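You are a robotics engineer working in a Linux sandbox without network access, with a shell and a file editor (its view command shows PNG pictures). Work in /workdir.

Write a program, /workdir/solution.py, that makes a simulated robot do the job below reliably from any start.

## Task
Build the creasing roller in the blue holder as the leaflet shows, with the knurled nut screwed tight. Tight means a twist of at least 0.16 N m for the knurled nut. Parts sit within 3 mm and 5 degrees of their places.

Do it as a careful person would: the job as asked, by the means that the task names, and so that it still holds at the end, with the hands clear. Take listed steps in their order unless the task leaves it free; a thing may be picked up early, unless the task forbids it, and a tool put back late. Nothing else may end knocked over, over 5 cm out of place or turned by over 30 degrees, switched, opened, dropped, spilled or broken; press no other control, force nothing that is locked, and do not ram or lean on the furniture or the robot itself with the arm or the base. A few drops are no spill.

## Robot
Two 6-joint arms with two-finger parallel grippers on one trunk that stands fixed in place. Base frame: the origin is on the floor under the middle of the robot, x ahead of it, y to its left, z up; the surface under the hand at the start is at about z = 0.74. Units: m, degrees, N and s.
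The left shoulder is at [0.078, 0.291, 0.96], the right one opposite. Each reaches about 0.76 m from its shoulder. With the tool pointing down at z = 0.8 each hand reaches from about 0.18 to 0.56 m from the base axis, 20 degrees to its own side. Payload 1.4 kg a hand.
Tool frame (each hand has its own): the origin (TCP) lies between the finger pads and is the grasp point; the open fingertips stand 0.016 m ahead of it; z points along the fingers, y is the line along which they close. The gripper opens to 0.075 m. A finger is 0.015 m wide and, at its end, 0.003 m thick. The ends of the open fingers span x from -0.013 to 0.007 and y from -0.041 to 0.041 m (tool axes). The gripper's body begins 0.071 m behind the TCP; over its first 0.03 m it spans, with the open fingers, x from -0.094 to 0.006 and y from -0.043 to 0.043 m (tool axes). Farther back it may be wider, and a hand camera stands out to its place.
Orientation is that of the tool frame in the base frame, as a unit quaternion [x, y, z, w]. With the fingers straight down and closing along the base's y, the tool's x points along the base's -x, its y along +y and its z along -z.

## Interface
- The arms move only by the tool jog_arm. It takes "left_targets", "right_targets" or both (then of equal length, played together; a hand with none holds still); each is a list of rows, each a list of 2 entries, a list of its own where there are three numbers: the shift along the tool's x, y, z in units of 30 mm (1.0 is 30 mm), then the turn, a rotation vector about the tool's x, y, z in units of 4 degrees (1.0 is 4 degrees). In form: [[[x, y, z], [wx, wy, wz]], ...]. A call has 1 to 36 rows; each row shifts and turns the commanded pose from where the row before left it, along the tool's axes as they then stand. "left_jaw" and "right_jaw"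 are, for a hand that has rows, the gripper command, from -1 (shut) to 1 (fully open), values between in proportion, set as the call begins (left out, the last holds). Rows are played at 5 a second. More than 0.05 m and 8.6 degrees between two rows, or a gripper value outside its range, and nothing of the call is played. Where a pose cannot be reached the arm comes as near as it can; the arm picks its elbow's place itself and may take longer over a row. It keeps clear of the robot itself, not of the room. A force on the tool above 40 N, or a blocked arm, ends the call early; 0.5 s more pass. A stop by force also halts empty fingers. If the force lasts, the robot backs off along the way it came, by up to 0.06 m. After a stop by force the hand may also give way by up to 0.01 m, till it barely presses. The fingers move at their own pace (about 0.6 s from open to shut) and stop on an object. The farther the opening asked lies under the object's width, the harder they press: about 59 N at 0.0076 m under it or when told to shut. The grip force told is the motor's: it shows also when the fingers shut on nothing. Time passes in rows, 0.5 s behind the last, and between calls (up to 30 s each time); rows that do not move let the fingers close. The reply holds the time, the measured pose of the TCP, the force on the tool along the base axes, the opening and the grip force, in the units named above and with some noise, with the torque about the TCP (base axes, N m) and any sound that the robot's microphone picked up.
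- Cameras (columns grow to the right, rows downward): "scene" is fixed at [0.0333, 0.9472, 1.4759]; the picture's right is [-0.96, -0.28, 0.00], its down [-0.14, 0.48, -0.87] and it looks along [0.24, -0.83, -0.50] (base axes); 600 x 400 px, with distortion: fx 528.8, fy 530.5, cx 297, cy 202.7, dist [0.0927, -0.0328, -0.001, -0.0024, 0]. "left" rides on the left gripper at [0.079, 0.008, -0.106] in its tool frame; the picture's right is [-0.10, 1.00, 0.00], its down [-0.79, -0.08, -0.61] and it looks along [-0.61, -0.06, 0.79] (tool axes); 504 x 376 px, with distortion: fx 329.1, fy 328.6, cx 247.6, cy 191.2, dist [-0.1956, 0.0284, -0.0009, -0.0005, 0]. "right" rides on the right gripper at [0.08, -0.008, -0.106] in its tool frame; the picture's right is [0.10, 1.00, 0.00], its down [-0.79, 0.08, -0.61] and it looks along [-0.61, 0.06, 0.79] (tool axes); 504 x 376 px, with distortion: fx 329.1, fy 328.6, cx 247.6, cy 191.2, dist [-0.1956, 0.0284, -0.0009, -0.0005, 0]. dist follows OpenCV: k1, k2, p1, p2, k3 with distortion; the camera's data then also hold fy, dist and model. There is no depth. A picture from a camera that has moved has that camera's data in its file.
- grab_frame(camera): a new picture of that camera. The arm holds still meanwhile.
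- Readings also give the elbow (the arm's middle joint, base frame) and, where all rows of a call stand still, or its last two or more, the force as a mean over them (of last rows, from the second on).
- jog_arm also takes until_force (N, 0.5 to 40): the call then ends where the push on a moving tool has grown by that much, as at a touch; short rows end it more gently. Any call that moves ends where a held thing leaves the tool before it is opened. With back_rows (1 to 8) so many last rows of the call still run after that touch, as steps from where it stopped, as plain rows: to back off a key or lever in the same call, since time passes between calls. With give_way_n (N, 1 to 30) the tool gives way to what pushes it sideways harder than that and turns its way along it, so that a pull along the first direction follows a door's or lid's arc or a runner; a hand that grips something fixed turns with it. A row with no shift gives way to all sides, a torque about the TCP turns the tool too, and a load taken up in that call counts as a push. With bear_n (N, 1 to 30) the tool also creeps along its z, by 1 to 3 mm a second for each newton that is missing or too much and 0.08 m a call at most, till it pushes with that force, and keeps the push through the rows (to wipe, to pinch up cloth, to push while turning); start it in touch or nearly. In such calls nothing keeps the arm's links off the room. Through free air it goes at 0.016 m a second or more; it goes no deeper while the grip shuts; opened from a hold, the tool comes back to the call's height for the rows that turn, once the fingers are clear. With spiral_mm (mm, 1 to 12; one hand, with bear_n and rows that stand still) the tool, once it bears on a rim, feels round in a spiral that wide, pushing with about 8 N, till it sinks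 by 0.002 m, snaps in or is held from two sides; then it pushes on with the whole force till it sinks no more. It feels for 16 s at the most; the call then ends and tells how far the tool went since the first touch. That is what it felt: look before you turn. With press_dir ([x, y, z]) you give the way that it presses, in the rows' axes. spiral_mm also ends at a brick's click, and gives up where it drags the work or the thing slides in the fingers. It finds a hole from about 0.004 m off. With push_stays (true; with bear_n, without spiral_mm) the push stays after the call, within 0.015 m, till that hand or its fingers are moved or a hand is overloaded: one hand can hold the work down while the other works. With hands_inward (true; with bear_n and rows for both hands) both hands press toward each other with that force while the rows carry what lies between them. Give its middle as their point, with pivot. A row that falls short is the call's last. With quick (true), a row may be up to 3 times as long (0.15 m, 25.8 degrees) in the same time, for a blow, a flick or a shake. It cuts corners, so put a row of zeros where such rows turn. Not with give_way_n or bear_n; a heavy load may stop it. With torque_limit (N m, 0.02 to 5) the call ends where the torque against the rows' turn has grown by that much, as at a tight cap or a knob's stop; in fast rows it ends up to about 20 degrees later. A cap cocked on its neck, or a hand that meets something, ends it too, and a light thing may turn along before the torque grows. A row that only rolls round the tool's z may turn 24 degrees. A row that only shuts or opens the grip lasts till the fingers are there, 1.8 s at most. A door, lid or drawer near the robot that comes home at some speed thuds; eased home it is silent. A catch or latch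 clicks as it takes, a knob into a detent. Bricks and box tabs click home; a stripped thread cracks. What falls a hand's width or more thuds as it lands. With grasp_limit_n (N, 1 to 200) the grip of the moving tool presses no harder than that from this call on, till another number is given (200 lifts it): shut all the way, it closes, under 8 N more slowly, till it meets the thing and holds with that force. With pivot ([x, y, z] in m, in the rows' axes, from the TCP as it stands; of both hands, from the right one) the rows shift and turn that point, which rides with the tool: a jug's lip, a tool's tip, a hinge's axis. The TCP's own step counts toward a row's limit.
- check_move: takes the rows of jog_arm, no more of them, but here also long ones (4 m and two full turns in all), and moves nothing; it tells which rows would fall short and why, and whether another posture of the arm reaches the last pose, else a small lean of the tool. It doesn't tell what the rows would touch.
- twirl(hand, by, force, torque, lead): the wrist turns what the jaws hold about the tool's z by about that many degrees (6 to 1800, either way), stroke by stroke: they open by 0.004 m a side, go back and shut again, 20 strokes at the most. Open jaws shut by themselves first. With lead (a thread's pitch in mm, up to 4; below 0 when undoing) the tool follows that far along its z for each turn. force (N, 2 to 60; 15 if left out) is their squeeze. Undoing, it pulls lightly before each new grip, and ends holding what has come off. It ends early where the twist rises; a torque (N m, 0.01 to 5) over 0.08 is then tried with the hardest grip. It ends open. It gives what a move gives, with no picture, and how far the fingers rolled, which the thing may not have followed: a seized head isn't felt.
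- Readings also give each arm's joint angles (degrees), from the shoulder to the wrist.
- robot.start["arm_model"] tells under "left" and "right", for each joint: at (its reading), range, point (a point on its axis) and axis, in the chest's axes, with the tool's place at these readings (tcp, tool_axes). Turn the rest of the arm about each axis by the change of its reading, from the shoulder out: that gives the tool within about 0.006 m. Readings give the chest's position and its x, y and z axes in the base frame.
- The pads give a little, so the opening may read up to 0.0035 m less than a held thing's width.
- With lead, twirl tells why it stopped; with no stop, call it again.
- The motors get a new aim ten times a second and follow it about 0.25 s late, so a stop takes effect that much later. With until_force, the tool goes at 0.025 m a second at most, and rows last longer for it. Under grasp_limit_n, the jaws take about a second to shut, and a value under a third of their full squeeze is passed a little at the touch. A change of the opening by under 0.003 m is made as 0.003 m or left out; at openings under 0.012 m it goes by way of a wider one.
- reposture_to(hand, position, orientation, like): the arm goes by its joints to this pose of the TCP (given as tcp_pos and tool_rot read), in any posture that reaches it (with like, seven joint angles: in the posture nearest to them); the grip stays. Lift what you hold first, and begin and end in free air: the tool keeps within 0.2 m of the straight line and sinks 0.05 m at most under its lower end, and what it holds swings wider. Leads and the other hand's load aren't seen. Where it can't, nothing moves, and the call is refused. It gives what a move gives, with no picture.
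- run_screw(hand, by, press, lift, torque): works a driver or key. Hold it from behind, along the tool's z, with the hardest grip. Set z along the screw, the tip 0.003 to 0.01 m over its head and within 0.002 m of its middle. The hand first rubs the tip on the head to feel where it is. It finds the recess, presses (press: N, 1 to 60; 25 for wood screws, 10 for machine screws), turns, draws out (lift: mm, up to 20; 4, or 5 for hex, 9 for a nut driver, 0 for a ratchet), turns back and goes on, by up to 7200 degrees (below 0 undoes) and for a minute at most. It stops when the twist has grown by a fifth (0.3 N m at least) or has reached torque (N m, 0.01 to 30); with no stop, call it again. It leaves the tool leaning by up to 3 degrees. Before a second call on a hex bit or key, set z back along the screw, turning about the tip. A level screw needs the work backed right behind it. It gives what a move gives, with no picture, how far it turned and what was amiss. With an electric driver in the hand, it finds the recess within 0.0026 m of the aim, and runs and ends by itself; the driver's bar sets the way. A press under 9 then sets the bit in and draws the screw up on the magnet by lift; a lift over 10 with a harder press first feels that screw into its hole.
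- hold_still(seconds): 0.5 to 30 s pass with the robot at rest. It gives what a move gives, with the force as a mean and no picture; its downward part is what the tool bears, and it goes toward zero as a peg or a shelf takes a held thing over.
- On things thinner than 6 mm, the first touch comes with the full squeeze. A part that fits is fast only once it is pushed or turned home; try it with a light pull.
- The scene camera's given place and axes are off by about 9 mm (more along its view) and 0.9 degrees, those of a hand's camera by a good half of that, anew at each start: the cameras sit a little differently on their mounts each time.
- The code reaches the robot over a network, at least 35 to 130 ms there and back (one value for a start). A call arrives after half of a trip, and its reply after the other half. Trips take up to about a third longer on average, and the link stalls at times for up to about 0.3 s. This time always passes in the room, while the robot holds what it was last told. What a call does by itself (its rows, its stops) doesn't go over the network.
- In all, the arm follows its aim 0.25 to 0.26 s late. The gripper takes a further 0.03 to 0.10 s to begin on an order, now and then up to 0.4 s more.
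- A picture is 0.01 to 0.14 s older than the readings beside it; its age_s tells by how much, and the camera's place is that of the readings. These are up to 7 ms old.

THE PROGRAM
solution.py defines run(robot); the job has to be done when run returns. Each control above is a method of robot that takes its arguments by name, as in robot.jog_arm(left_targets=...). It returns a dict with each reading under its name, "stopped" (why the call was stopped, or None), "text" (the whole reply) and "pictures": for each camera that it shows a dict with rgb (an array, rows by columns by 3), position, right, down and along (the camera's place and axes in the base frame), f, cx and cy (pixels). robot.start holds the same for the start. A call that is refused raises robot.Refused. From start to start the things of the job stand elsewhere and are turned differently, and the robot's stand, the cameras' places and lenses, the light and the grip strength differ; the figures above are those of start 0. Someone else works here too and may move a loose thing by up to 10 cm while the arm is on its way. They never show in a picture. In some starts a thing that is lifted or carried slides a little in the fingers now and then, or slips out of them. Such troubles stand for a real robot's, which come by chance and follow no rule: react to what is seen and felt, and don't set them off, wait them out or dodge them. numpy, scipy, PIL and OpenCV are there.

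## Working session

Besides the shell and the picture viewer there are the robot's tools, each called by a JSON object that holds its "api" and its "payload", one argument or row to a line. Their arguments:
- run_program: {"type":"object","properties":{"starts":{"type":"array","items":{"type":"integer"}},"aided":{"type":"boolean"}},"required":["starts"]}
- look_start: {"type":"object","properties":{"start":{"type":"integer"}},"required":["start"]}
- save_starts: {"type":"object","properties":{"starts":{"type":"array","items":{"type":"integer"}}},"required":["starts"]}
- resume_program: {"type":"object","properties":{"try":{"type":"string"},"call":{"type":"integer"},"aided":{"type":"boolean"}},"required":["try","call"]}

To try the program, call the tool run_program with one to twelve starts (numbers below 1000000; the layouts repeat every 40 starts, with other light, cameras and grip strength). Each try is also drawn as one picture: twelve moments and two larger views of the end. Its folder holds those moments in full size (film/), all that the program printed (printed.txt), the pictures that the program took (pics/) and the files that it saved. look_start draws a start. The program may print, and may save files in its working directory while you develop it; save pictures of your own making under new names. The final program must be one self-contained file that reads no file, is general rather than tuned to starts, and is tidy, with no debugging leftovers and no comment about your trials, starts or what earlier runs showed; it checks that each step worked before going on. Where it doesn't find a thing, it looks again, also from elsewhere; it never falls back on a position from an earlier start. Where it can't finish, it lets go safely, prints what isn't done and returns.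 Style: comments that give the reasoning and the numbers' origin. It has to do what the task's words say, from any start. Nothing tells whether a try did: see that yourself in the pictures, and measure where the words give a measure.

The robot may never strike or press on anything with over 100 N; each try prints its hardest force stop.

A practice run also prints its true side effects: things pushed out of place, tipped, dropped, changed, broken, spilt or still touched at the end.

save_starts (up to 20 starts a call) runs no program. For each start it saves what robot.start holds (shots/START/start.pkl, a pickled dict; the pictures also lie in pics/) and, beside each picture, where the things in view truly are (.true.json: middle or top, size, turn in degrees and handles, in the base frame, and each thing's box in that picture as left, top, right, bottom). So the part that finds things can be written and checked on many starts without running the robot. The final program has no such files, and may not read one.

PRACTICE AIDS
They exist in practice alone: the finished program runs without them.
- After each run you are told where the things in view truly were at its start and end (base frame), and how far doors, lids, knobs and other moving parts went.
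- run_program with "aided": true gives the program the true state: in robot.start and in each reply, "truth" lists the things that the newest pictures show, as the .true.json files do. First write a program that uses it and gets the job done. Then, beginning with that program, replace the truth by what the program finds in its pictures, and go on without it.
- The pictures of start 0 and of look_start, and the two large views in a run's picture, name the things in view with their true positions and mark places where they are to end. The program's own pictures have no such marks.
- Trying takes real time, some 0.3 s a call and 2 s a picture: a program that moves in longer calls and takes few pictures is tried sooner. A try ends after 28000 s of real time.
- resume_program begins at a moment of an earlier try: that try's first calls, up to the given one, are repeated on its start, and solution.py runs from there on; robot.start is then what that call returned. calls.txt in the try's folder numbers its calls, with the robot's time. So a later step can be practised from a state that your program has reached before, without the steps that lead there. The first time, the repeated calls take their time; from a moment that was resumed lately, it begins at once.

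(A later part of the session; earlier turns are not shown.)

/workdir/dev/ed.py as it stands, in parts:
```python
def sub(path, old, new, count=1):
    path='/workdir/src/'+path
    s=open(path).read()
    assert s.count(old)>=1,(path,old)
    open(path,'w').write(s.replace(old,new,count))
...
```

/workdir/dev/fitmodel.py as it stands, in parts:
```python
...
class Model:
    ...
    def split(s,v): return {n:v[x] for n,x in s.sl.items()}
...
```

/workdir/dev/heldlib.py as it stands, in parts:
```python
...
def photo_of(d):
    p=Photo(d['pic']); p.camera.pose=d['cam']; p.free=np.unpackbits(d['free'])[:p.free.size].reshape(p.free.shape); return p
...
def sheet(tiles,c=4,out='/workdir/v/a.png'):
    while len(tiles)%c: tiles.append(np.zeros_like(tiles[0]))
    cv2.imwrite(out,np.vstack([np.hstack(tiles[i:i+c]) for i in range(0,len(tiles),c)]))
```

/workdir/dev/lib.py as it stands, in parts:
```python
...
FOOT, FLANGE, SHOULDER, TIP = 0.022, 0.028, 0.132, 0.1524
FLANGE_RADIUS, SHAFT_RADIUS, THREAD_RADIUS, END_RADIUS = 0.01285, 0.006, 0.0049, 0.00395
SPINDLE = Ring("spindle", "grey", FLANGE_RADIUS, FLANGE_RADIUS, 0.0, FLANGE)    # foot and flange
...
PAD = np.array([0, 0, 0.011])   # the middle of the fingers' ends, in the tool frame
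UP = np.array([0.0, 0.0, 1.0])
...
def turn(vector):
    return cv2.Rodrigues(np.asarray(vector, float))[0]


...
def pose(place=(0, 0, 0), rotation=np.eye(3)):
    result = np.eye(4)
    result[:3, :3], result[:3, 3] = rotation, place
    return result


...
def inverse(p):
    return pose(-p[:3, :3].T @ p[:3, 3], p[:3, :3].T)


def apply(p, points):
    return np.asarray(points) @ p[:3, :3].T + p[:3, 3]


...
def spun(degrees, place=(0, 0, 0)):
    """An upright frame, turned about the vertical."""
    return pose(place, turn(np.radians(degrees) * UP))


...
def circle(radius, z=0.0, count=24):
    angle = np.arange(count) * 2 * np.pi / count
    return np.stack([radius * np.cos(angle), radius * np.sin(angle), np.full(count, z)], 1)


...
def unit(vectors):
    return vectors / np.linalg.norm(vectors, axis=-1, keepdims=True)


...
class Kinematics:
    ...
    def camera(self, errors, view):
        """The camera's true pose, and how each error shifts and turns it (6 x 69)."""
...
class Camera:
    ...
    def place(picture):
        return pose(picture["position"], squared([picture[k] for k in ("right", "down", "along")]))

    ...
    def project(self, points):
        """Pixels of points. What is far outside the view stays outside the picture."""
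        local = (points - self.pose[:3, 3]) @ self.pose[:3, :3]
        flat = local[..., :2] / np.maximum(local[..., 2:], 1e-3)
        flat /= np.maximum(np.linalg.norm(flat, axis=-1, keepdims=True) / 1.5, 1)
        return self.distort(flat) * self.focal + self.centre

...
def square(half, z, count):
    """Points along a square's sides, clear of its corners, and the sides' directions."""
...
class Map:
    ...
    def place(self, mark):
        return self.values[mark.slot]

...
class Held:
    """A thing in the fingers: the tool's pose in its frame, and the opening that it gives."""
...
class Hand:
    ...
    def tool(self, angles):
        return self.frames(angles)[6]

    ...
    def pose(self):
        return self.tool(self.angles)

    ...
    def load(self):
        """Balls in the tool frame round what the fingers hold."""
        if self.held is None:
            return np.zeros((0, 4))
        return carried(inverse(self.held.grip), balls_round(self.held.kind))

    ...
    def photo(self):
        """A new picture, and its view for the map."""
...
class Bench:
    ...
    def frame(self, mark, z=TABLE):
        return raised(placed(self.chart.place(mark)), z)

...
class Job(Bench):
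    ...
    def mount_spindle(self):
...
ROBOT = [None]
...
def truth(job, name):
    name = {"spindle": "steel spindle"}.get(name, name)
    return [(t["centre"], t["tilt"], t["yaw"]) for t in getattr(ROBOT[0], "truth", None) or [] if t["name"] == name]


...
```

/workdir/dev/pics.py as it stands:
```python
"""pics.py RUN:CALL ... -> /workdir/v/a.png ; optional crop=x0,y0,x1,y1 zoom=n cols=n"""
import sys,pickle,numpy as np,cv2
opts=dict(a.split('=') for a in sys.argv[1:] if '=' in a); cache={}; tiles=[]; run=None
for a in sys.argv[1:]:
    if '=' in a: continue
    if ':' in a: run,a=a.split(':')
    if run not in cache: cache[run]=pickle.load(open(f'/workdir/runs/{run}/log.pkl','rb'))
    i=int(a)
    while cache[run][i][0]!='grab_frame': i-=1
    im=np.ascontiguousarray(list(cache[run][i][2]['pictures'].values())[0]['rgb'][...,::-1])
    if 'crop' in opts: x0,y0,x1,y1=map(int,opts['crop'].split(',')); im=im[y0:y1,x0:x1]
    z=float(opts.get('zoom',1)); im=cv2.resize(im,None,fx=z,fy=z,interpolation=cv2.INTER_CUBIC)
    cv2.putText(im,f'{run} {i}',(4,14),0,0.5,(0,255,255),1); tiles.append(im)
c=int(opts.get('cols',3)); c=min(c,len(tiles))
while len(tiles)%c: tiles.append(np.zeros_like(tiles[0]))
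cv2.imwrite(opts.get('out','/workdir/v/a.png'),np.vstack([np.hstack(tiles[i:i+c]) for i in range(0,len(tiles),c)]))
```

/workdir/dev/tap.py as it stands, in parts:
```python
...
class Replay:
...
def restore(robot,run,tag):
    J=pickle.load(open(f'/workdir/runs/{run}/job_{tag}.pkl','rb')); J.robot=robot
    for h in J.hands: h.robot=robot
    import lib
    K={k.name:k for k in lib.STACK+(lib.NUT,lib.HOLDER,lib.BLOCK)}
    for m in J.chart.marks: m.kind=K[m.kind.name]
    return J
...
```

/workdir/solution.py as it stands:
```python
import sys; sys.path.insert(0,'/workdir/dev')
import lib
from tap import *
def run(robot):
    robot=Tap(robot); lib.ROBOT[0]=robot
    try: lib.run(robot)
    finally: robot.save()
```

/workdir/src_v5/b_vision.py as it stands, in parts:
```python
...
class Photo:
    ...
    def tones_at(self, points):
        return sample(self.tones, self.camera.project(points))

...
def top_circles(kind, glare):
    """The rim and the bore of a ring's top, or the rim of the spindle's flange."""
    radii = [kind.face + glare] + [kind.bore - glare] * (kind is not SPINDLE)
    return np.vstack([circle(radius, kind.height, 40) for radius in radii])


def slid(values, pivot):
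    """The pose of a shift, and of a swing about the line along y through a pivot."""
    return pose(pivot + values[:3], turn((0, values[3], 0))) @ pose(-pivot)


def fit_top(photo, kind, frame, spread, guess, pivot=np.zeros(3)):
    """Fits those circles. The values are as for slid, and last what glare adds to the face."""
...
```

View /workdir/v/a.png

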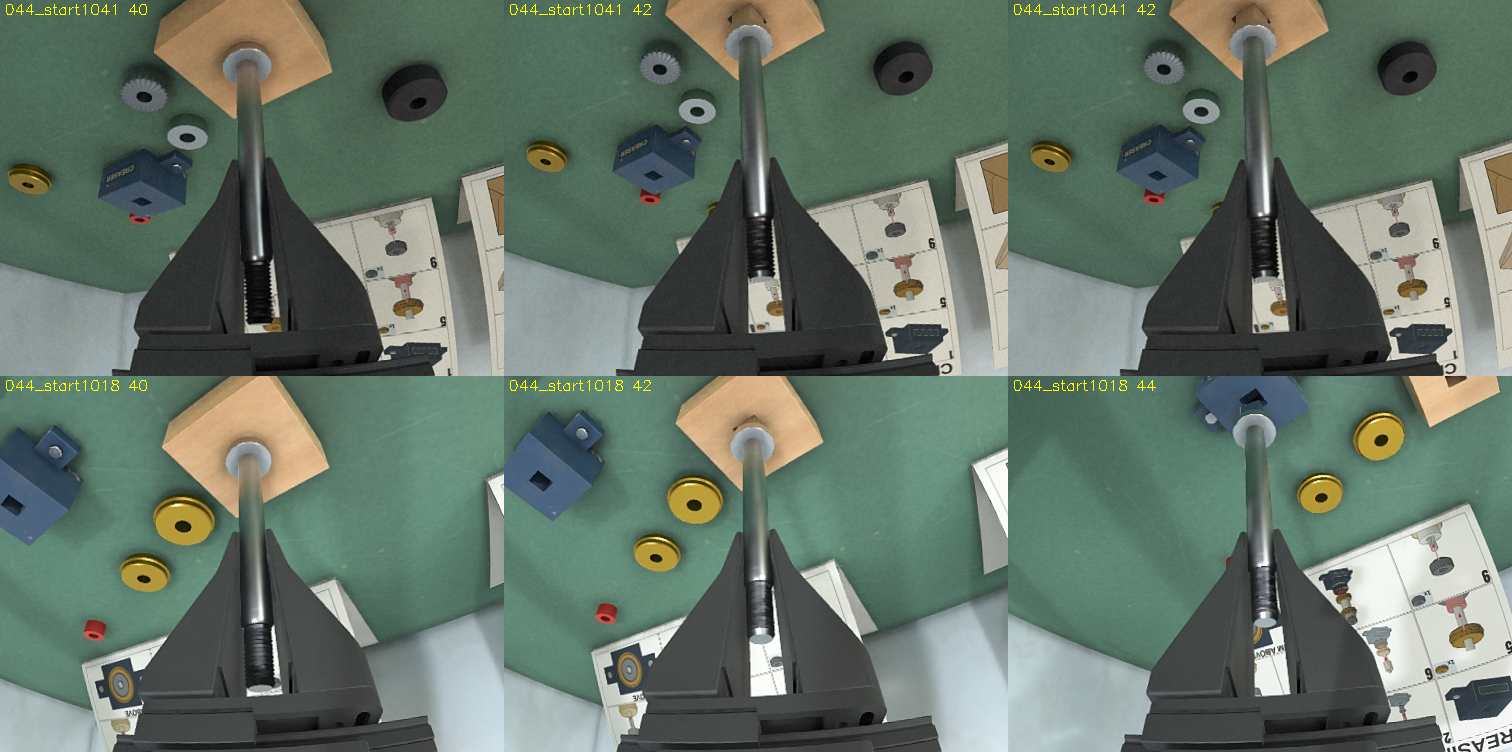

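```bash
cd /workdir/runs; python - <<'P'
import re,glob
for f in sorted(glob.glob('0[2-4]*/notes.txt')):
    cur=None; ev=[]
    for l in open(f):
        m=re.match(r'\d+ ([a-z ]+) (left|right) ',l)
        if m: cur=m.group(1)
        m=re.match(r'(\d+)\s+held \[([^\]]*)\] ([0-9.]+)',l)
        if m:
            v=list(map(float,m.group(2).split()))
            if len(v)>3 and (v[2]<-1.2 and abs(v[3])>0.005 or float(m.group(3))<0.5): ev.append('%s@%s z%.0f s%.0f x%.1f y%.1f q%.2f'%(cur[:6],m.group(1),v[2],v[3],v[0],v[1],float(m.group(3))))
        if 'slipped' in l: ev.append('OUT '+cur[:6]+'@'+l.split()[0])
    if ev: print(f[:-10],'; '.join(ev))
print(len(glob.glob('0[2-4]*/notes.txt')))
P
```

```text
031_start202 knurle@312 z-2 s-3 x0.2 y-0.0 q1.00
031_start204 spindl@44 z-2 s-1 x-0.4 y-0.3 q0.90; OUT creasi@155; long s@217 z-1 s-12 x-0.5 y-0.8 q0.33
031_start211 long s@209 z4 s-6 x0.1 y8.0 q0.25
031_start212 steel @336 z-2 s1 x0.0 y0.0 q0.82
032_start215 spindl@46 z-2 s-1 x-0.3 y0.0 q0.88
032_start218 long s@216 z-3 s-1 x0.2 y0.0 q0.90
032_start219 spindl@50 z-5 s-1 x-0.3 y-0.3 q0.85; OUT creasi@185
032_start221 OUT long s@190
033_start226 knurle@346 z-1 s-1 x-0.2 y-0.0 q0.81
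033_start227 feed w@80 z-2 s0 x-0.3 y-0.2 q0.80
033_start228 OUT creasi@150; steel @300 z-3 s-1 x0.6 y-0.0 q0.88
033_start231 creasi@161 z-2 s-3 x0.6 y0.1 q0.96; OUT knurle@320
033_start232 OUT creasi@274
034_start241 OUT creasi@328
034_start244 OUT knurle@332
034_start256 OUT creasi@243; OUT steel @296; OUT knurle@350
041_start1041 creasi@161 z-3 s-3 x0.1 y-0.0 q0.93; creasi@223 z-2 s0 x-0.4 y0.0 q0.93; OUT creasi@315; OUT creasi@332; OUT creasi@348
041_start1097 long s@211 z-3 s0 x0.7 y-0.0 q0.85
041_start1110 OUT knurle@317
041_start241 short @126 z-2 s-2 x0.1 y0.0 q0.91; OUT creasi@272
041_start242 OUT steel @274; OUT steel @295
044_start1018 spindl@42 z-14 s1 x-0.3 y0.5 q0.82; spindl@44 z-8 s3 x-0.4 y-0.5 q0.85; spindl@82 z-1 s-0 x-0.4 y0.0 q0.85
044_start1041 spindl@42 z-2 s4 x-0.4 y-3.7 q0.28
044_start1110 spindl@45 z-3 s-1 x-0.3 y-0.1 q0.90
044_start221 steel @278 z-2 s-2 x0.1 y0.1 q0.91; knurle@327 z-2 s-2 x-0.1 y-0.0 q0.79
044_start242 spindl@68 z-17 s3 x-0.4 y0.1 q0.90
78
```

```bash
cd /workdir; head -22 runs/044_start242/notes.txt | cut -c1-200;  python - <<'P'
import pickle,numpy as np
np.set_printoptions(precision=2,suppress=True,linewidth=170)
for run,a,b in (('044_start242',40,72),):
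    L=pickle.load(open(f'/workdir/runs/{run}/log.pkl','rb')); print(run)
    for i in range(a,b):
        n,k,r=L[i]
        print(i,n,{a:(len(b) if isinstance(b,list) else b) for a,b in k.items()},r.get('clock'),r.get('left_tcp_pos'),r.get('left_opening'),r.get('left_wrist_force'),r.get('stopped'),[(t['centre'],t['tilt'],t['yaw']) for t in r.get('truth',[]) if t['name']=='steel spindle'])
P
python dev/pics.py 044_start1018:42 044_start1018:44 044_start1018:49 044_start1018:63 041_start1018:45 041_start1018:47 041_start1041:42 041_start1041:44 044_start242:44 044_start242:46 044_start256:44 044_start256:46 cols=4 crop=190,0,310,100 zoom=3.2
```

```text
30 checkpoint 0 None
30 spindle left 1.03 15
44   grasp 0.0109 0.012 57.8
45   held [ 0.17 -0.02 -0.14  0.   -0.  ] 0.825 at [477.22 194.4  747.42] [([0.478, 0.198, 0.824], 0, -96.0)]
47   held [ 0.06 -0.    0.   -0.    0.  ] 0.825 at [472.55 196.38 786.53] [([0.475, 0.2, 0.864], 1, -96.0)]
49   held [-0.02  0.05 -0.   -0.   -0.01] 0.8 at [484.9   97.03 805.34] [([0.486, 0.101, 0.882], 0, -90.0)]
54   held [ 0.   -0.03  0.   -0.    0.  ] 0.925 at [484.66  97.22 776.38] [([0.486, 0.1, 0.853], 0, -90.0)]
56   aimed [-0.04  0.05 23.84]
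63   felt 3.5807379971467546
68   held [ -0.44   0.07 -17.19   3.15  -0.04] 0.9 at [483.29  97.08 756.05] [([0.488, 0.1, 0.831], 1, -89.0)]
70   held [ 0.05 -0.06 -0.   -0.   -0.01] 0.85 at [483.36  97.06 771.  ] [([0.486, 0.1, 0.846], 0, -89.0)]
74   aimed [-0.29  0.17 25.24]
89   sits spindle 1.0 1.0 [([0.487, 0.1, 0.828], 0, -90.0)]
89 checkpoint 1 None
89 feed wheel left 0.52 15 None
98   grasp 0.0445 0.046 23.1
99   held [-0.14 -0.02  0.9  -0.   -0.01] 0.8625 at [583.18 303.32 740.68] [([0.583, 0.307, 0.749], 1, 139.0)]
103   held [ 0.   -0.    0.    0.   -0.03] 0.8375 at [504.1  133.24 929.77] [([0.505, 0.137, 0.938], 1, 113.0)]
103   tip True [0.14 0.12 0.06] [486.32  95.67 904.4 ] [([0.487, 0.1, 0.828], 0, -90.0)]
107   held [ 0.01  0.04 -0.    0.   -0.  ] 0.85 at [486.39  95.62 909.81] [([0.487, 0.1, 0.918], 1, 113.0)]
112   aimed [ 0.12 -0.09  1.98]
125   down [ 0.07 -1.38] 0.0757
044_start242
40 jog_arm {'left_targets': 2} 94.5 [0.4767, 0.1983, 0.847] 0.0499 [-0.5, 0.3, -0.7] None [([0.478, 0.198, 0.824], 0, -96.0)]
41 jog_arm {'left_targets': 2} 95.5 [0.477, 0.1984, 0.8475] 0.0499 [-0.7, 0.1, 0.1] None [([0.478, 0.198, 0.824], 0, -96.0)]
42 jog_arm {'left_targets': 2} 96.5 [0.4774, 0.1991, 0.8478] 0.0499 [-1.5, 0.8, -0.9] None [([0.478, 0.198, 0.824], 0, -96.0)]
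43 jog_arm {'left_targets': 2} 97.5 [0.4787, 0.1992, 0.849] 0.0499 [1.1, -0.4, 0.6] None [([0.478, 0.198, 0.824], 0, -96.0)]
44 jog_arm {'left_targets': 1, 'left_jaw': -1.0} 98.7 [0.4784, 0.1993, 0.849] 0.0109 [-0.5, -0.2, 0.1] None [([0.478, 0.198, 0.824], 0, -96.0)]
45 grab_frame {'camera': 'left'} None None None None None [([0.478, 0.198, 0.824], 0, -96.0)]
46 jog_arm {'left_targets': 13} 102.3 [0.4754, 0.201, 0.8885] 0.0109 [0.1, -0.3, -1.5] None [([0.475, 0.2, 0.864], 1, -96.0)]
47 grab_frame {'camera': 'left'} None None None None None [([0.475, 0.2, 0.864], 1, -96.0)]
48 jog_arm {'left_targets': 7} 104.8 [0.4861, 0.1022, 0.9077] 0.0109 [-2.1, 1.7, -2.4] None [([0.486, 0.101, 0.882], 0, -90.0)]
49 grab_frame {'camera': 'left'} None None None None None [([0.486, 0.101, 0.882], 0, -90.0)]
50 jog_arm {'left_targets': 5} 106.8 [0.4882, 0.101, 0.8917] 0.0109 [-0.4, 0.0, -1.5] None [([0.488, 0.099, 0.866], 0, -90.0)]
51 jog_arm {'left_targets': 4} 108.2 [0.4878, 0.1012, 0.8874] 0.0109 [-0.1, -0.1, -1.6] None [([0.488, 0.1, 0.862], 1, -90.0)]
52 jog_arm {'left_targets': 4} 109.6 [0.4869, 0.1014, 0.882] 0.0109 [-0.6, 0.7, -1.3] None [([0.486, 0.1, 0.856], 1, -90.0)]
53 jog_arm {'left_targets': 3} 110.8 [0.4867, 0.1013, 0.8789] 0.0109 [1.1, 0.2, -0.2] None [([0.486, 0.1, 0.853], 0, -90.0)]
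54 grab_frame {'camera': 'left'} None None None None None [([0.486, 0.1, 0.853], 0, -90.0)]
55 jog_arm {'left_targets': 2} 112.2 [0.4867, 0.1013, 0.8789] 0.0109 [-0.7, 0.8, -0.5] None [([0.486, 0.1, 0.853], 0, -90.0)]
56 jog_arm {'left_targets': 2} 113.2 [0.4868, 0.1008, 0.8783] 0.0109 [-0.5, 0.8, -1.7] None [([0.487, 0.101, 0.853], 1, -90.0)]
57 jog_arm {'left_targets': 3} 114.4 [0.4878, 0.1007, 0.8771] 0.0109 [-3.5, 2.7, -2.1] None [([0.487, 0.099, 0.852], 0, -90.0)]
58 jog_arm {'left_targets': 3} 115.6 [0.4875, 0.1014, 0.874] 0.0109 [1.2, -0.6, -0.4] None [([0.487, 0.1, 0.849], 0, -90.0)]
59 jog_arm {'left_targets': 3} 116.8 [0.4888, 0.1005, 0.8728] 0.0109 [0.2, -0.4, -0.9] None [([0.487, 0.1, 0.828], 0, -90.0)]
60 jog_arm {'left_targets': 3} 118.0 [0.4884, 0.1001, 0.873] 0.0109 [4.7, -1.2, 0.5] None [([0.487, 0.1, 0.828], 0, -90.0)]
61 jog_arm {'left_targets': 3} 119.2 [0.4884, 0.1004, 0.8725] 0.0109 [0.8, -0.6, 2.3] None [([0.487, 0.1, 0.828], 0, -90.0)]
62 jog_arm {'left_targets': 2} 120.1 [0.4879, 0.1007, 0.8728] 0.0109 [-2.4, 2.1, -1.7] None [([0.487, 0.1, 0.829], 0, -90.0)]
63 jog_arm {'left_targets': 3, 'bear_n': 6, 'spiral_mm': 3.0, 'press_dir': 3} 137.5 [0.4889, 0.1024, 0.8719] 0.0109 [-5.0, 2.3, 3.8] None [([0.487, 0.1, 0.828], 0, -91.0)]
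64 jog_arm {'left_targets': 4} 138.9 [0.4894, 0.1026, 0.8716] 0.0109 [-4.1, 2.0, 6.4] None [([0.487, 0.1, 0.828], 0, -90.0)]
65 jog_arm {'left_targets': 4} 140.3 [0.49, 0.1021, 0.8713] 0.0109 [-6.3, 2.0, 7.3] None [([0.488, 0.1, 0.828], 0, -90.0)]
66 jog_arm {'left_targets': 2} 141.3 [0.49, 0.1019, 0.8717] 0.0109 [-4.3, 2.3, 5.1] None [([0.488, 0.1, 0.828], 0, -90.0)]
67 jog_arm {'left_targets': 6} 143.1 [0.4903, 0.1014, 0.8752] 0.0109 [-3.5, 1.0, -1.3] None [([0.488, 0.1, 0.831], 1, -89.0)]
68 grab_frame {'camera': 'left'} None None None None None [([0.488, 0.1, 0.831], 1, -89.0)]
69 jog_arm {'left_targets': 8} 145.8 [0.4875, 0.102, 0.8903] 0.0109 [-2.6, 1.1, -2.9] None [([0.486, 0.1, 0.846], 0, -89.0)]
70 grab_frame {'camera': 'left'} None None None None None [([0.486, 0.1, 0.846], 0, -89.0)]
71 jog_arm {'left_targets': 3} 147.4 [0.4817, 0.1037, 0.8951] 0.0109 [-0.4, -0.3, -1.8] None [([0.481, 0.103, 0.851], 1, -90.0)]
```

View /workdir/v/a.png

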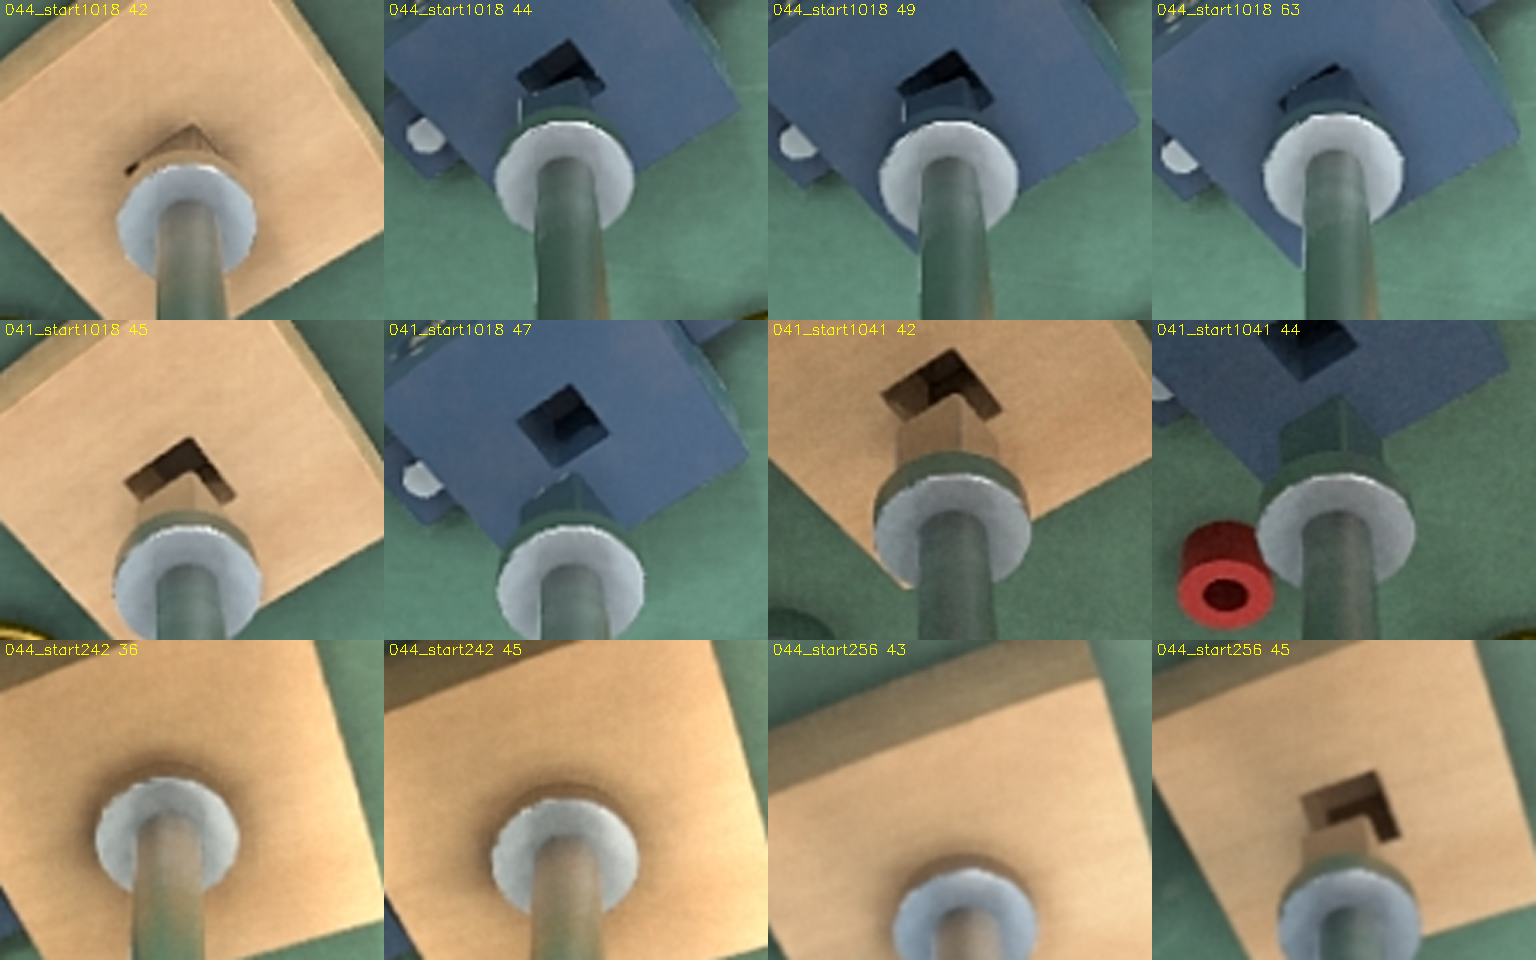

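```bash
cd /workdir; cat > dev/exp_drop.py <<'P'
import pickle,sys,json
def run(robot):
    o=json.load(open('/workdir/dev/opt.json'))
    L=pickle.load(open('/workdir/runs/%s/log.pkl'%o['run'],'rb'))
    h=o['hand']
    for i in range(o['first'],o['last']+1):
        n,k,_=L[i]; k=dict(k)
        if i==o['first']:
            if o.get('limit'): k['grasp_limit_n']=o['limit']
            if o.get('open'): k[h+'_jaw']=2*o['open']/0.075-1
        r=getattr(robot,n)(**k)
        print(i,n,r.get(h+'_tcp_pos'),r.get(h+'_opening'),r.get(h+'_gripper_force'),(r['stopped'] or '')[:60],[(t['centre'],t['tilt'],t['yaw']) for t in r['truth'] if t['name']==o['name']])
P
cp dev/exp_drop.py solution.py; echo '{"run":"041_start1110","hand":"left","first":314,"last":317,"name":"knurled nut"}' > dev/opt.json; grep -B3 -A3 -E "^(278|327) +held" runs/044_start221/notes.txt | cut -c1-170
```

```text
262 steel collar right 0.75 15 None
273   grasp 0.0306 0.032 23.6
274   held [ 0.68  1.12 -0.84 -0.    0.02] 0.925 at [526.7  -46.15 739.45] [([0.527, -0.045, 0.746], 0, 150.0)]
278   held [ 0.12  0.09 -1.87 -2.02 -0.  ] 0.9125 at [365.9  -24.95 925.98] [([0.366, -0.023, 0.932], 2, 143.0)]
278   tip True [ 0.59 -0.64  0.08] [385.99 -51.45 904.4 ] [([0.387, -0.05, 0.828], 0, -90.0)]
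283   held [ 0.   -0.01 -0.    0.   -0.  ] 0.925 at [387.09 -52.94 909.87] [([0.388, -0.052, 0.916], 1, 143.0)]
289   aimed [-0.06  0.73  2.92]
--
318   held [ 0.63  0.77 -0.11 -0.   -0.  ] 0.825 at [ 432.04 -255.03  739.84] [([0.432, -0.253, 0.748], 0, -125.0)]
322   held [-0.03 -0.01 -0.    0.   -0.01] 0.775 at [366.72 -25.6  928.45] [([0.368, -0.023, 0.935], 1, -95.0)]
322   tip True [ 0.64 -0.74  0.05] [386.   -51.45 904.4 ] [([0.387, -0.05, 0.828], 0, -90.0)]
327   held [-0.09 -0.03 -1.58 -1.7   0.02] 0.7875 at [385.95 -52.69 906.17] [([0.387, -0.051, 0.913], 2, -96.0)]
329   aimed [ 0.32 -0.2   4.05]
335   on the tip
340   held [ 0.03  0.04  0.   -0.    0.01] 0.8375 at [386.37 -52.09 909.86] [([0.388, -0.05, 0.916], 0, -96.0)]
```

{"api": "resume_program", "payload": {
  "try": "041_start1110",
  "call": 313,
  "aided": true
}}

```text
start 1110: the program ran to its end; ended at 473 s after 4 calls; force stops 0; side effects: cr nut is still touched; picture: runs/045_start1110/film.png
truly, at the start (base frame, m): steel spindle middle [0.364, 0.273, 0.824], turned -79.0 degrees; feed wheel middle [0.258, 0.125, 0.749], turned 86.0 degrees; short spacer middle [0.509, 0.05, 0.748], turned 177.0 degrees; creasing wheel middle [0.281, -0.037, 0.747], turned -36.0 degrees; long spacer middle [0.286, 0.193, 0.756], turned 1.0 degrees; creasing wheel middle [0.466, -0.013, 0.747], turned -106.0 degrees; steel collar middle [0.533, 0.127, 0.746], turned 159.0 degrees; knurled nut middle [0.397, -0.133, 0.747], turned 164.0 degrees; spindle block middle [0.364, 0.273, 0.755], turned -79.0 degrees; gusset envelope right flap middle [0.399, 0.481, 0.741], turned to -0.0 degrees (shut 90.0, open 0.0); gusset envelope right gusset middle [0.399, 0.51, 0.741],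 turned to -0.0 degrees (shut 90.0, open 0.0); gusset envelope bottom gusset middle [0.331, 0.6, 0.741], turned to 0.0 degrees (shut 90.0, open 0.0); gusset envelope middle [0.399, 0.6, 0.741], turned -90.0 degrees; gusset envelope bottom flap middle [0.283, 0.6, 0.741], turned to 0.0 degrees (shut 90.0, open 0.0); gusset envelope top gusset middle [0.469, 0.6, 0.741], turned to 0.0 degrees (shut 90.0, open 0.0); gusset envelope top flap middle [0.504, 0.6, 0.741], turned to 0.0 degrees (shut 90.0, open 0.0)
truly, at the end (base frame, m): steel spindle middle [0.437, 0.1, 0.828], turned -90.0 degrees; feed wheel middle [0.437, 0.1, 0.789], turned 130.0 degrees; short spacer middle [0.437, 0.101, 0.806], turned 148.0 degrees; creasing wheel middle [0.437, 0.1, 0.867], turned -9.0 degrees; creasing wheel middle [0.438, 0.1, 0.821], turned -97.0 degrees; steel collar middle [0.437, 0.1, 0.88], turned 166.0 degrees; knurled nut middle [0.453, 0.13, 0.933], turned -172.0 degrees; spindle block middle [0.362, 0.272, 0.755], turned -79.0 degrees; leaflet middle [0.744, 0.025, 0.873], turned -92.0 degrees; gusset envelope right gusset middle [0.399, 0.51, 0.741], turned to -0.0 degrees (shut 90.0, open 0.0)
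truly, parts that move: gusset envelope right flap turns from 90 (shut) to 0 (open) degrees: -0 at the start, -0 to -0 on the way, -0 at the end; gusset envelope right gusset turns from 90 (shut) to 0 (open) degrees: -0 at the start, -0 to -0 on the way, -0 at the end; gusset envelope bottom gusset turns from 90 (shut) to 0 (open) degrees: 0 at the start, 0 to 0 on the way, 0 at the end; gusset envelope bottom flap turns from 90 (shut) to 0 (open) degrees: 0 at the start, 0 to 0 on the way, 0 at the end; gusset envelope top gusset turns from 90 (shut) to 0 (open) degrees: 0 at the start, 0 to 0 on the way, 0 at the end; gusset envelope top flap turns from 90 (shut) to 0 (open) degrees: 0 at the start, 0 to 0 on the way, 0 at the end
314 jog_arm [0.3956, -0.1311, 0.7597] 0.0297 59.9  [([0.397, -0.133, 0.748], 0, 164.0)]
315 grab_frame None None None  [([0.397, -0.133, 0.748], 0, 164.0)]
316 jog_arm [0.3935, -0.1277, 0.7902] 0.0297 59.8  [([0.395, -0.13, 0.778], 1, 164.0)]
317 jog_arm [0.4517, 0.1329, 0.9419] 0.0297 59.3  [([0.453, 0.13, 0.933], 1, -172.0)]
```

```bash
cd /workdir; cat dev/heldlib.py | head -60; cat dev/t_heldset.py | head -60; ls runs/*/job_0.pkl | wc -l; python - <<'P'
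import pickle,glob,numpy as np
# how high did the spindle travel?
for f in sorted(glob.glob('/workdir/runs/04[14]*/log.pkl')+glob.glob('/workdir/runs/034*/log.pkl')):
    L=pickle.load(open(f,'rb'))
    for h in ('left','right'):
        g=[i for i,(n,k,r) in enumerate(L[:70]) if k.get(h+'_jaw')==-1]
        if g:
            i=g[0]; rows=np.array(L[i+4][1].get(h+'_targets',[[[0]*3]*2])); 
            print(f.split('/')[3],h,len(rows),'dist %.2f'%np.linalg.norm(np.subtract(L[i+4][2].get(h+'_tcp_pos',0),L[i+2][2][h+'_tcp_pos'])),'path %.2f'%(np.linalg.norm(rows[:,0],axis=1).sum()*0.03),end=' | ')
P
```

```text
import sys,pickle,glob; sys.path.insert(0,'/workdir/dev')
import lib; from lib import *
np.set_printoptions(precision=2,suppress=True,linewidth=190)
K={k.name:k for k in STACK+(NUT,SPINDLE)}
def load(pat='*'): return [d for f in sorted(glob.glob(f'/tmp/held_{pat}.pkl')) for d in pickle.load(open(f,'rb'))]
def photo_of(d):
    p=Photo(d['pic']); p.camera.pose=d['cam']; p.free=np.unpackbits(d['free'])[:p.free.size].reshape(p.free.shape); return p
def tile(d,curves=(),z=3,size=(150,130),text=''):
    p=photo_of(d); k=K[d['kind']]; f=d['tool']@inverse(d['grip']); c=p.camera.project(apply(f,k.height*0.7*UP)).round().astype(int)
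    x0,y0=c[0]-size[0]//2,c[1]-size[1]//2
    im=cv2.resize(np.ascontiguousarray(d['pic']['rgb'][y0:y0+size[1],x0:x0+size[0],::-1]),None,fx=z,fy=z,interpolation=cv2.INTER_CUBIC)
    for pts,col in curves:
        for q in (p.camera.project(pts) if pts.shape[1]==3 else pts): cv2.circle(im,tuple((((q-(x0,y0))+.5)*z-.5).round().astype(int).tolist()),1,col,-1)
    cv2.putText(im,f"{d['run'][-3:]} {d['call']} {text}",(4,14),0,0.45,(0,255,255),1); return im
def sheet(tiles,c=4,out='/workdir/v/a.png'):
    while len(tiles)%c: tiles.append(np.zeros_like(tiles[0]))
    cv2.imwrite(out,np.vstack([np.hstack(tiles[i:i+c]) for i in range(0,len(tiles),c)]))
"""t_heldset.py LIBDIR RUN... replays runs and dumps each Held.measure call -> /tmp/held_RUN.pkl"""
import sys,pickle,copy; sys.path.insert(0,'/workdir/dev'); sys.path.insert(0,sys.argv[1])
import lib; from lib import *
from tap import *
lib.note=lambda *w: None; lib.mark_step=lambda *a: None
orig=Held.measure; init=Job.__init__; J=[None]
def keep(s,r): init(s,r); J[0]=s
Job.__init__=keep
for run in sys.argv[2:]:
    r=Replay(run); lib.ROBOT[0]=r; out=[]
    def spy(self,photo,tool,standing):
        j=J[0]; v=j.chart.views[-1]
        d=dict(run=run,call=len(r.log)-1,kind=self.kind.name,grip=self.grip.copy(),tool=tool.copy(),standing=standing,hand=v.name,
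               pic=list(r.log[-1][2]['pictures'].values())[0],cam=photo.camera.pose.copy(),free=np.packbits(photo.free),truth=lib.truth(None,self.kind.name),width=self.width,
               holder=j.chart.place(j.holder).copy(),shift=j.tip_shift.copy(),spindle=lib.truth(None,'spindle'),nsight=len(v.sightings),built=list(j.built))
        ok=orig(self,photo,tool,standing); d.update(ok=ok,last=self.last,after=self.grip.copy()); out.append(d); return ok
    Held.measure=spy
    lib.Job.screw_nut=lambda s: (_ for _ in ()).throw(End())
    try: lib.run(r)
    except End as e: pass
    pickle.dump(out,open(f'/tmp/held_{run}.pkl','wb')); print(run,len(out),len(r.log),flush=True)
78
034_start237 left 10 dist 0.19 path 0.19 | 034_start238 left 9 dist 0.14 path 0.15 | 034_start239 left 11 dist 0.21 path 0.21 | 034_start240 left 10 dist 0.18 path 0.18 | 034_start241 left 11 dist 0.19 path 0.20 | 034_start242 left 7 dist 0.10 path 0.10 | 034_start243 left 10 dist 0.20 path 0.21 | 034_start244 left 12 dist 0.20 path 0.20 | 034_start245 left 8 dist 0.13 path 0.14 | 034_start246 left 9 dist 0.16 path 0.16 | 034_start256 left 8 dist 0.13 path 0.13 | 034_start260 left 12 dist 0.20 path 0.20 | 041_start1008 left 10 dist 0.18 path 0.19 | 041_start1018 left 9 dist 0.16 path 0.17 | 041_start1040 left 10 dist 0.18 path 0.18 | 041_start1041 left 11 dist 0.19 path 0.20 | 041_start1091 left 8 dist 0.14 path 0.15 | 041_start1094 left 9 dist 0.17 path 0.17 | 041_start1096 left 8 dist 0.13 path 0.13 | 041_start1097 left 9 dist 0.17 path 0.17 | 041_start1103 left 10 dist 0.18 path 0.19 | 041_start1110 left 10 dist 0.19 path 0.19 | 041_start241 left 11 dist 0.20 path 0.20 | 041_start242 left 7 dist 0.11 path 0.10 | 044_start1018 left 9 dist 0.17 path 0.17 | 044_start1041 left 4 dist 0.00 path 0.01 |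 044_start1097 left 9 dist 0.17 path 0.17 | 044_start1110 left 10 dist 0.19 path 0.20 | 044_start219 left 14 dist 0.19 path 0.20 | 044_start221 left 10 dist 0.19 path 0.19 | 044_start242 left 7 dist 0.10 path 0.10 | 044_start256 left 8 dist 0.13 path 0.13 | 
```

```bash
cd /workdir; cat > dev/t_spset.py <<'P'
"""Replays the spindle stage of runs, dumps each Held.measure call -> /tmp/sp_RUN.pkl"""
import sys,pickle,copy; sys.path.insert(0,'/workdir/dev')
import lib; from lib import *
from tap import *
lib.note=lambda *w: None; lib.mark_step=lambda *a: None
orig=Held.measure
for run in sys.argv[1:]:
    r=Replay(run); lib.ROBOT[0]=r; out=[]
    n=[int(l.split()[0]) for l in open(f'/workdir/runs/{run}/notes.txt') if 'checkpoint 0' in l][0]
    r.log=r.all[:n+1]; j=restore(r,run,0)
    def spy(self,photo,tool,standing):
        v=j.chart.views[-1]
        d=dict(run=run,call=len(r.log)-1,kind=self.kind.name,grip=self.grip.copy(),tool=tool.copy(),standing=standing,hand=v.name,
               pic=list(r.log[-1][2]['pictures'].values())[0],cam=photo.camera.pose.copy(),free=np.packbits(photo.free),truth=lib.truth(None,self.kind.name),width=self.width,
               holder=j.chart.place(j.holder).copy())
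        ok=orig(self,photo,tool,standing); d.update(ok=ok,last=self.last,after=self.grip.copy()); out.append(d); return ok
    Held.measure=spy
    try: j.mount_spindle()
    except (End,Trouble) as e: pass
    pickle.dump(out,open(f'/tmp/held_sp{run}.pkl','wb')); print(run,len(out),len(r.log),end='; ',flush=True)
P
cd /tmp; export OMP_NUM_THREADS=1; (python /workdir/dev/t_spset.py $(cd /workdir/runs; ls -d 034_* 044_start1*) > /tmp/o1.txt 2>&1 &  python /workdir/dev/t_spset.py $(cd /workdir/runs; ls -d 041_* 044_start2*) > /tmp/o2.txt 2>&1; wait); cat /tmp/o1.txt /tmp/o2.txt
```

```text
034_start237 4 64; 034_start238 4 71; 034_start239 4 66; 034_start240 4 68; 034_start241 4 70; 034_start242 4 73; 034_start243 4 62; 034_start244 4 77; 034_start245 4 68; 034_start246 4 61; 034_start256 4 69; 034_start260 4 65; 044_start1018 18 179; 044_start1041 2 132; 044_start1097 4 68; 044_start1110 4 61; 041_start1008 4 71; 041_start1018 4 63; 041_start1040 4 75; 041_start1041 4 67; 041_start1091 4 70; 041_start1094 4 67; 041_start1096 4 72; 041_start1097 4 70; 041_start1103 4 68; 041_start1110 4 64; 041_start241 4 71; 041_start242 4 68; 044_start219 4 74; 044_start221 4 68; 044_start242 6 90; 044_start256 4 71; 
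```

```bash
cd /workdir; python - <<'P'
import sys; sys.path.insert(0,'dev')
from ed import *
sub('b_vision.py','''    """The pose of a shift, and of a swing about the line along y through a pivot."""
    return pose(pivot + values[:3], turn((0, values[3], 0))) @ pose(-pivot)
''','''    """The pose of a shift, and then a swing about the line along y through a pivot."""
    return pose(pivot, turn((0, values[3], 0))) @ pose(values[:3] - pivot)
''')
P
bash dev/build.sh; cat > /tmp/tf.py <<'P'
import sys; sys.path.insert(0,'/workdir/dev')
from heldlib import *
import time
def contrast(photo,inner,outer):
    return np.tanh(np.linalg.norm(photo.tones_at(inner)-photo.tones_at(outer),axis=-1)/0.15).mean(-1)
def find_flange(photo,frame,pad):
    swings=np.arange(-0.5,0.5,0.006); drops=np.arange(-0.05,0.005,0.002)
    guesses=np.array([(0,y,d,s,0) for y in (-0.0007,0,0.0007) for d in drops for s in swings])
    frames=np.array([frame@slid(g,pad) for g in guesses])
    inner,outer=((frames[:,None,:3,:3]@top_circles(SPINDLE,step)[::2,:,None])[...,0]+frames[:,None,:3,3] for step in (-0.0007,0.0007))
    sc=contrast(photo,inner,outer)-0.1*abs(guesses[:,3])
    return guesses[np.argmax(sc)],sc.max()
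if __name__=='__main__':
  D=load('sp*'); out=[]
  for d in D:
    if d['standing']: continue
    p=photo_of(d); frame=d['tool']@inverse(d['grip']); pad=apply(d['grip'],PAD)
    t=time.time(); g,sc=find_flange(p,frame,pad)
    fit=fit_top(p,SPINDLE,frame,(0.0006,0.0006,0.03,0.3),g,pad)
    now=frame@slid(fit.values,pad); c=apply(now,(0,0,0.0762))
    e=(c-d['truth'][0][0])*1e3
    old=(apply(d['tool']@inverse(d['after']),(0,0,0.0762))-d['truth'][0][0])*1e3
    out.append((*fit.values[:4]*(1e3,1e3,1e3,57.3),fit.support,*(e-old)))
    if abs(fit.values[2])>0.002 or fit.support<0.7: print(d['run'],d['call'],g*1e3,round(sc,2),fit.values*(1e3,1e3,1e3,57.3,1e3),fit.support,'err',e,'old',old,round(time.time()-t,2))
  out=np.array(out); print(np.median(out,0),np.percentile(abs(out),[50,90],axis=0))
P
cd /tmp; python tf.py
```

```text
034_start244 46 [ 0.  0.  2. 16.  0.] 0.87 [-0.11 -0.08  2.36  1.11  0.01] 0.8 err [-2.91  3.45  1.64] old [-2.46  3.51 -0.73] 0.52
034_start256 48 [ 0.  0.  0. -2.  0.] 0.77 [-0.2   0.06 -3.1  -1.93  0.01] 0.875 err [-1.2   1.23 -2.89] old [-1.7   1.44  0.16] 0.44
034_start260 43 [0. 0. 0. 4. 0.] 0.87 [-0.29 -0.19 -2.23 -1.83  0.02] 0.9 err [-0.9   1.63 -2.74] old [-1.21  1.68 -0.52] 0.57
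041_start1008 43 [0. 0. 0. 4. 0.] 0.84 [-0.43  0.2   1.98  0.93  0.03] 0.675 err [-2.7  -2.03  1.23] old [-2.45 -2.6  -0.74] 0.56
041_start1096 46 [0.  0.7 0.  4.  0. ] 0.85 [ 0.35  0.23  2.23  1.68 -0.02] 0.8 err [-1.37  0.78  1.46] old [-1.36  0.57 -0.74] 0.41
041_start1103 48 [0. 0. 0. 4. 0.] 0.78 [ 0.17  0.06  0.94  0.99 -0.01] 0.675 err [-1.02  5.19  1.03] old [-1.1   5.15  0.1 ] 0.42
041_start1103 50 [ 0.   0.7  2.  34.   0. ] 0.75 [-0.57  0.03 -3.15 -2.66  0.03] 0.9 err [ 0.76  4.82 -3.8 ] old [ 0.45  5.22 -0.66] 0.43
044_start1018 42 [  0.    0.7 -14.   16.    0. ] 0.85 [ -0.29   0.4  -16.51  -0.32   0.02] 0.85 err [-2.06  0.93 -0.55] old [-2.4   1.2   1.78] 0.61
044_start1018 44 [ 0.  -0.7 -6.  70.   0. ] 0.84 [-0.3  -0.53 -9.16  2.5   0.02] 0.825 err [-1.74  0.4   0.03] old [-1.82  0.47  1.13] 0.61
044_start1041 42 [  0.   0. -14.  52.   0.] 0.87 [ -1.15  -0.34 -16.4    0.79   0.07] 0.775 err [ 1.72  0.48 -1.64] old [ 3.69 -0.09 14.71] 0.6
044_start1110 45 [ 0.  0.  0. 16.  0.] 0.86 [-0.39 -0.12 -3.55 -1.39  0.02] 0.9 err [-2.16 -0.58 -2.28] old [-2.28 -0.54 -1.81] 0.63
044_start242 68 [  0.   0. -18.  40.   0.] 0.88 [ -0.27  -0.02 -19.69   1.6    0.01] 0.925 err [-0.57 -3.9  -1.37] old [-0.65 -3.78  1.14] 0.6
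044_start256 47 [0. 0. 0. 4. 0.] 0.77 [-0.21 -0.03 -4.21 -2.4   0.01] 0.775 err [-1.66  1.48 -3.83] old [-2.48  1.75  0.32] 0.6
[-0.3  -0.03 -0.3  -0.29  0.85 -0.11  0.03 -0.17] [[0.3  0.06 0.62 0.48 0.85 0.15 0.07 0.52]
 [0.55 0.19 2.   1.56 0.9  0.4  0.26 1.88]]
```

```bash
cat > /tmp/tt.py <<'P'
import sys; sys.path.insert(0,'/workdir/dev'); sys.path.insert(0,'/tmp')
from heldlib import *
from tf import contrast,find_flange
HALF=float(sys.argv[1]) if len(sys.argv)>1 else 0.0072
def foot_scores(photo,frame,yaws):
    eye=apply(inverse(frame),photo.camera.pose[:3,3])
    bottom,along=square(HALF,0,8)
    out=np.cross(along,UP)
    scores=[]
    for yaw in yaws:
        R=turn(np.radians(yaw)*UP); b,o=bottom@R.T,out@R.T
        near=o@unit(eye*(1,1,0))>0.25
        corners=circle(HALF*2**.5,count=4)@turn(np.radians(yaw+45)*UP).T
        side=np.cross(UP,unit(eye*(1,1,0)))
        cs=corners[np.argsort(corners@side)[[0,-1]]]
        v=np.vstack([c+np.linspace(0.001,0.012,6)[:,None]*UP for c in cs]); vo=np.repeat([-side,side],6,0)
        pts=np.vstack([b[near],v]); no=np.vstack([o[near],vo])
        # hidden by the flange?
        hit=pts+(eye-pts)*((FOOT-pts[:,2])/(eye[2]-pts[:,2]))[:,None]
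        vis=np.linalg.norm(hit[:,:2],axis=1)>FLANGE_RADIUS+0.001
        pts,no=pts[vis],no[vis]
        sh=np.array([(x,y,0) for x in np.arange(-0.001,0.00101,0.00025) for y in (-0.0003,0,0.0003)])[:,None]
        a,c=(photo.tones_at(apply(frame,pts+sh+k*no)) for k in (-0.0006,0.0006))
        scores.append(np.tanh(np.linalg.norm((a-c)*(2,1,1),axis=-1)/0.2).mean(-1).max())
    return np.array(scores)
if __name__=='__main__':
  D=load('sp*'); rows={}; tiles=[]
  yaws=np.arange(-45,45,1.5); last=None
  for d in D:
    k=0 if d['run']!=last else k+1; last=d['run']
    if d['standing']: continue
    p=photo_of(d); frame=d['tool']@inverse(d['after'])
    if not d['ok']: continue
    true=d['truth'][0][2]-np.degrees(np.arctan2(frame[1,0],frame[0,0]))
    sc=foot_scores(p,frame,yaws); e=(yaws[np.argmax(sc)]-true+45)%90-45
    at=sc[np.argmin(abs((yaws-true+45)%90-45))]
    rows.setdefault(min(k,4),[]).append((e,sc.max(),at,np.median(sc),(true+45)%90-45))
  for k,v in rows.items():
    v=np.array(v); print(k,len(v),'err',v[:,0].round(0)); print('   best',v[:,1].round(2)); print('   gain',(v[:,1]-v[:,2]).round(2)); print('   true',v[:,4].round(0))
P
cd /tmp; python tt.py
```

```text
1 31 err [ -9.  -6.  -8.  -8. -23. -27.  43.   2.  -9. -19. -18. -34. -22. -45.  -3. -21. -30.  44. -33. -30.  32. -23. -27. -20.  11. -22. -23.   5.   7. -28.  -3.]
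   best [0.83 0.78 0.86 0.85 0.75 0.86 0.9  0.94 0.88 0.81 0.73 0.7  0.78 0.82 0.74 0.78 0.83 0.85 0.83 0.92 0.78 0.98 0.71 0.83 0.5  0.95 0.94 0.75 0.82 0.94 0.76]
   gain [0.04 0.01 0.03 0.04 0.06 0.09 0.1  0.01 0.03 0.04 0.03 0.07 0.05 0.03 0.02 0.03 0.04 0.04 0.07 0.06 0.04 0.09 0.06 0.05 0.06 0.08 0.08 0.02 0.01 0.13 0.02]
   true [ 30.  30.  30.  15.  30.  15. -45.  45.  30.  14.  15.  45.  29.  30.  30.  30.  15.  30.  15.  15.  45.  15.  30.  15.  31.  15.  15.  45. -45.  15.  15.]
2 31 err [  0.  -4.   3.  -8.  -3.  -6.   2.   3.  -2.   3.  -3.   2.  -3.   0.   2.  -3.  -9.   3.  -4.  -4.   4.   1.  -3.  -5. -15.  -6.  -3.   0.   4.  -7.  -4.]
   best [0.74 0.79 0.63 0.74 0.72 0.79 0.72 0.74 0.65 0.78 0.79 0.72 0.61 0.78 0.68 0.77 0.65 0.64 0.79 0.84 0.69 0.76 0.7  0.79 0.85 0.83 0.83 0.63 0.6  0.76 0.77]
   gain [0.   0.01 0.   0.03 0.02 0.01 0.01 0.02 0.   0.   0.09 0.   0.01 0.   0.   0.02 0.02 0.   0.01 0.06 0.   0.   0.01 0.01 0.11 0.04 0.08 0.   0.   0.01 0.05]
   true [ 30.  30.  30.  15.  30.  15.  45. -45.  30.  15.  15.  45.  30.  30.  30.  30.  15.  30.  15.  14.  44.  15.  30.  15.  15.  15.  15.  45. -45.  16.  15.]
3 31 err [ -3. -19. -22.  -7.  40.   3.   1.   2. -22.  -6. -24.  -0.   1. -19.   0. -22.  -5. -24. -25.  -4.   0.  -0.  -3.  -4. -31.  -6.  -3.  29.  -0.  -6. -27.]
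   best [0.8  0.88 0.89 0.83 0.68 0.77 0.95 0.98 0.94 0.88 0.97 0.81 0.78 0.94 0.91 0.91 0.77 0.94 0.97 0.86 0.65 0.85 0.78 0.86 0.92 0.93 0.91 0.75 0.76 0.89 0.95]
   gain [0.01 0.06 0.06 0.01 0.05 0.02 0.03 0.02 0.06 0.02 0.17 0.   0.   0.04 0.   0.07 0.09 0.09 0.11 0.14 0.   0.   0.01 0.05 0.09 0.08 0.13 0.04 0.   0.04 0.09]
   true [ 30.  30.  30.  15.  30.  15. -45.  45.  30.  15.  15. -45.  29.  30.  30.  31.  15.  30.  15.  15.  45.  15.  30.  15.  16.  15.  15.  45. -45.  15.  15.]
4 16 err [  9.  12.  14.  15. -17. -20.  -5.  -4.  -5.  -6. -21. -11.  -8.  12.  26.  13.]
   best [0.83 0.83 0.86 0.85 0.95 0.85 0.59 0.89 0.81 0.68 0.82 0.93 0.7  0.86 0.3  0.6 ]
   gain [0.13 0.11 0.17 0.14 0.08 0.09 0.03 0.13 0.14 0.07 0.01 0.17 0.01 0.11 0.09 0.05]
   true [15. 15. 16. 15. 16. 16. 16. 15. 15. 15. 15. 16. 15. 15. 16. 16.]
```

```bash
cat > /tmp/tt2.py <<'P'
import sys; sys.path.insert(0,'/workdir/dev'); sys.path.insert(0,'/tmp')
from heldlib import *
D=load('sp*'); tiles=[]; last=None
for d in D:
    k=0 if d['run']!=last else k+1; last=d['run']
    if k!=2 or not d['ok']: continue
    p=photo_of(d); frame=d['tool']@inverse(d['after'])
    true=d['truth'][0][2]-np.degrees(np.arctan2(frame[1,0],frame[0,0]))
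    pts=apply(frame@spun(true+45),circle(0.0072*2**.5,count=4))
    c=p.camera.project(apply(frame,0.012*UP)).round().astype(int); x0,y0=c[0]-30,c[1]-25
    im=d['pic']['rgb'][y0:y0+50,x0:x0+60,::-1].astype(float); im=np.clip(im*110/np.median(im.max(2)),0,255).astype(np.uint8)
    im=cv2.resize(im,None,fx=5,fy=5,interpolation=cv2.INTER_CUBIC)
    for q in p.camera.project(pts): cv2.circle(im,tuple((((q-(x0,y0))+.5)*5-.5).round().astype(int).tolist()),2,(0,0,255),-1)
    cv2.putText(im,d['run'][-4:],(4,14),0,0.45,(0,255,255),1)
    tiles.append(im)
sheet(tiles[:20],5)
P
cd /tmp; python tt2.py
```

```text
(no output)
```

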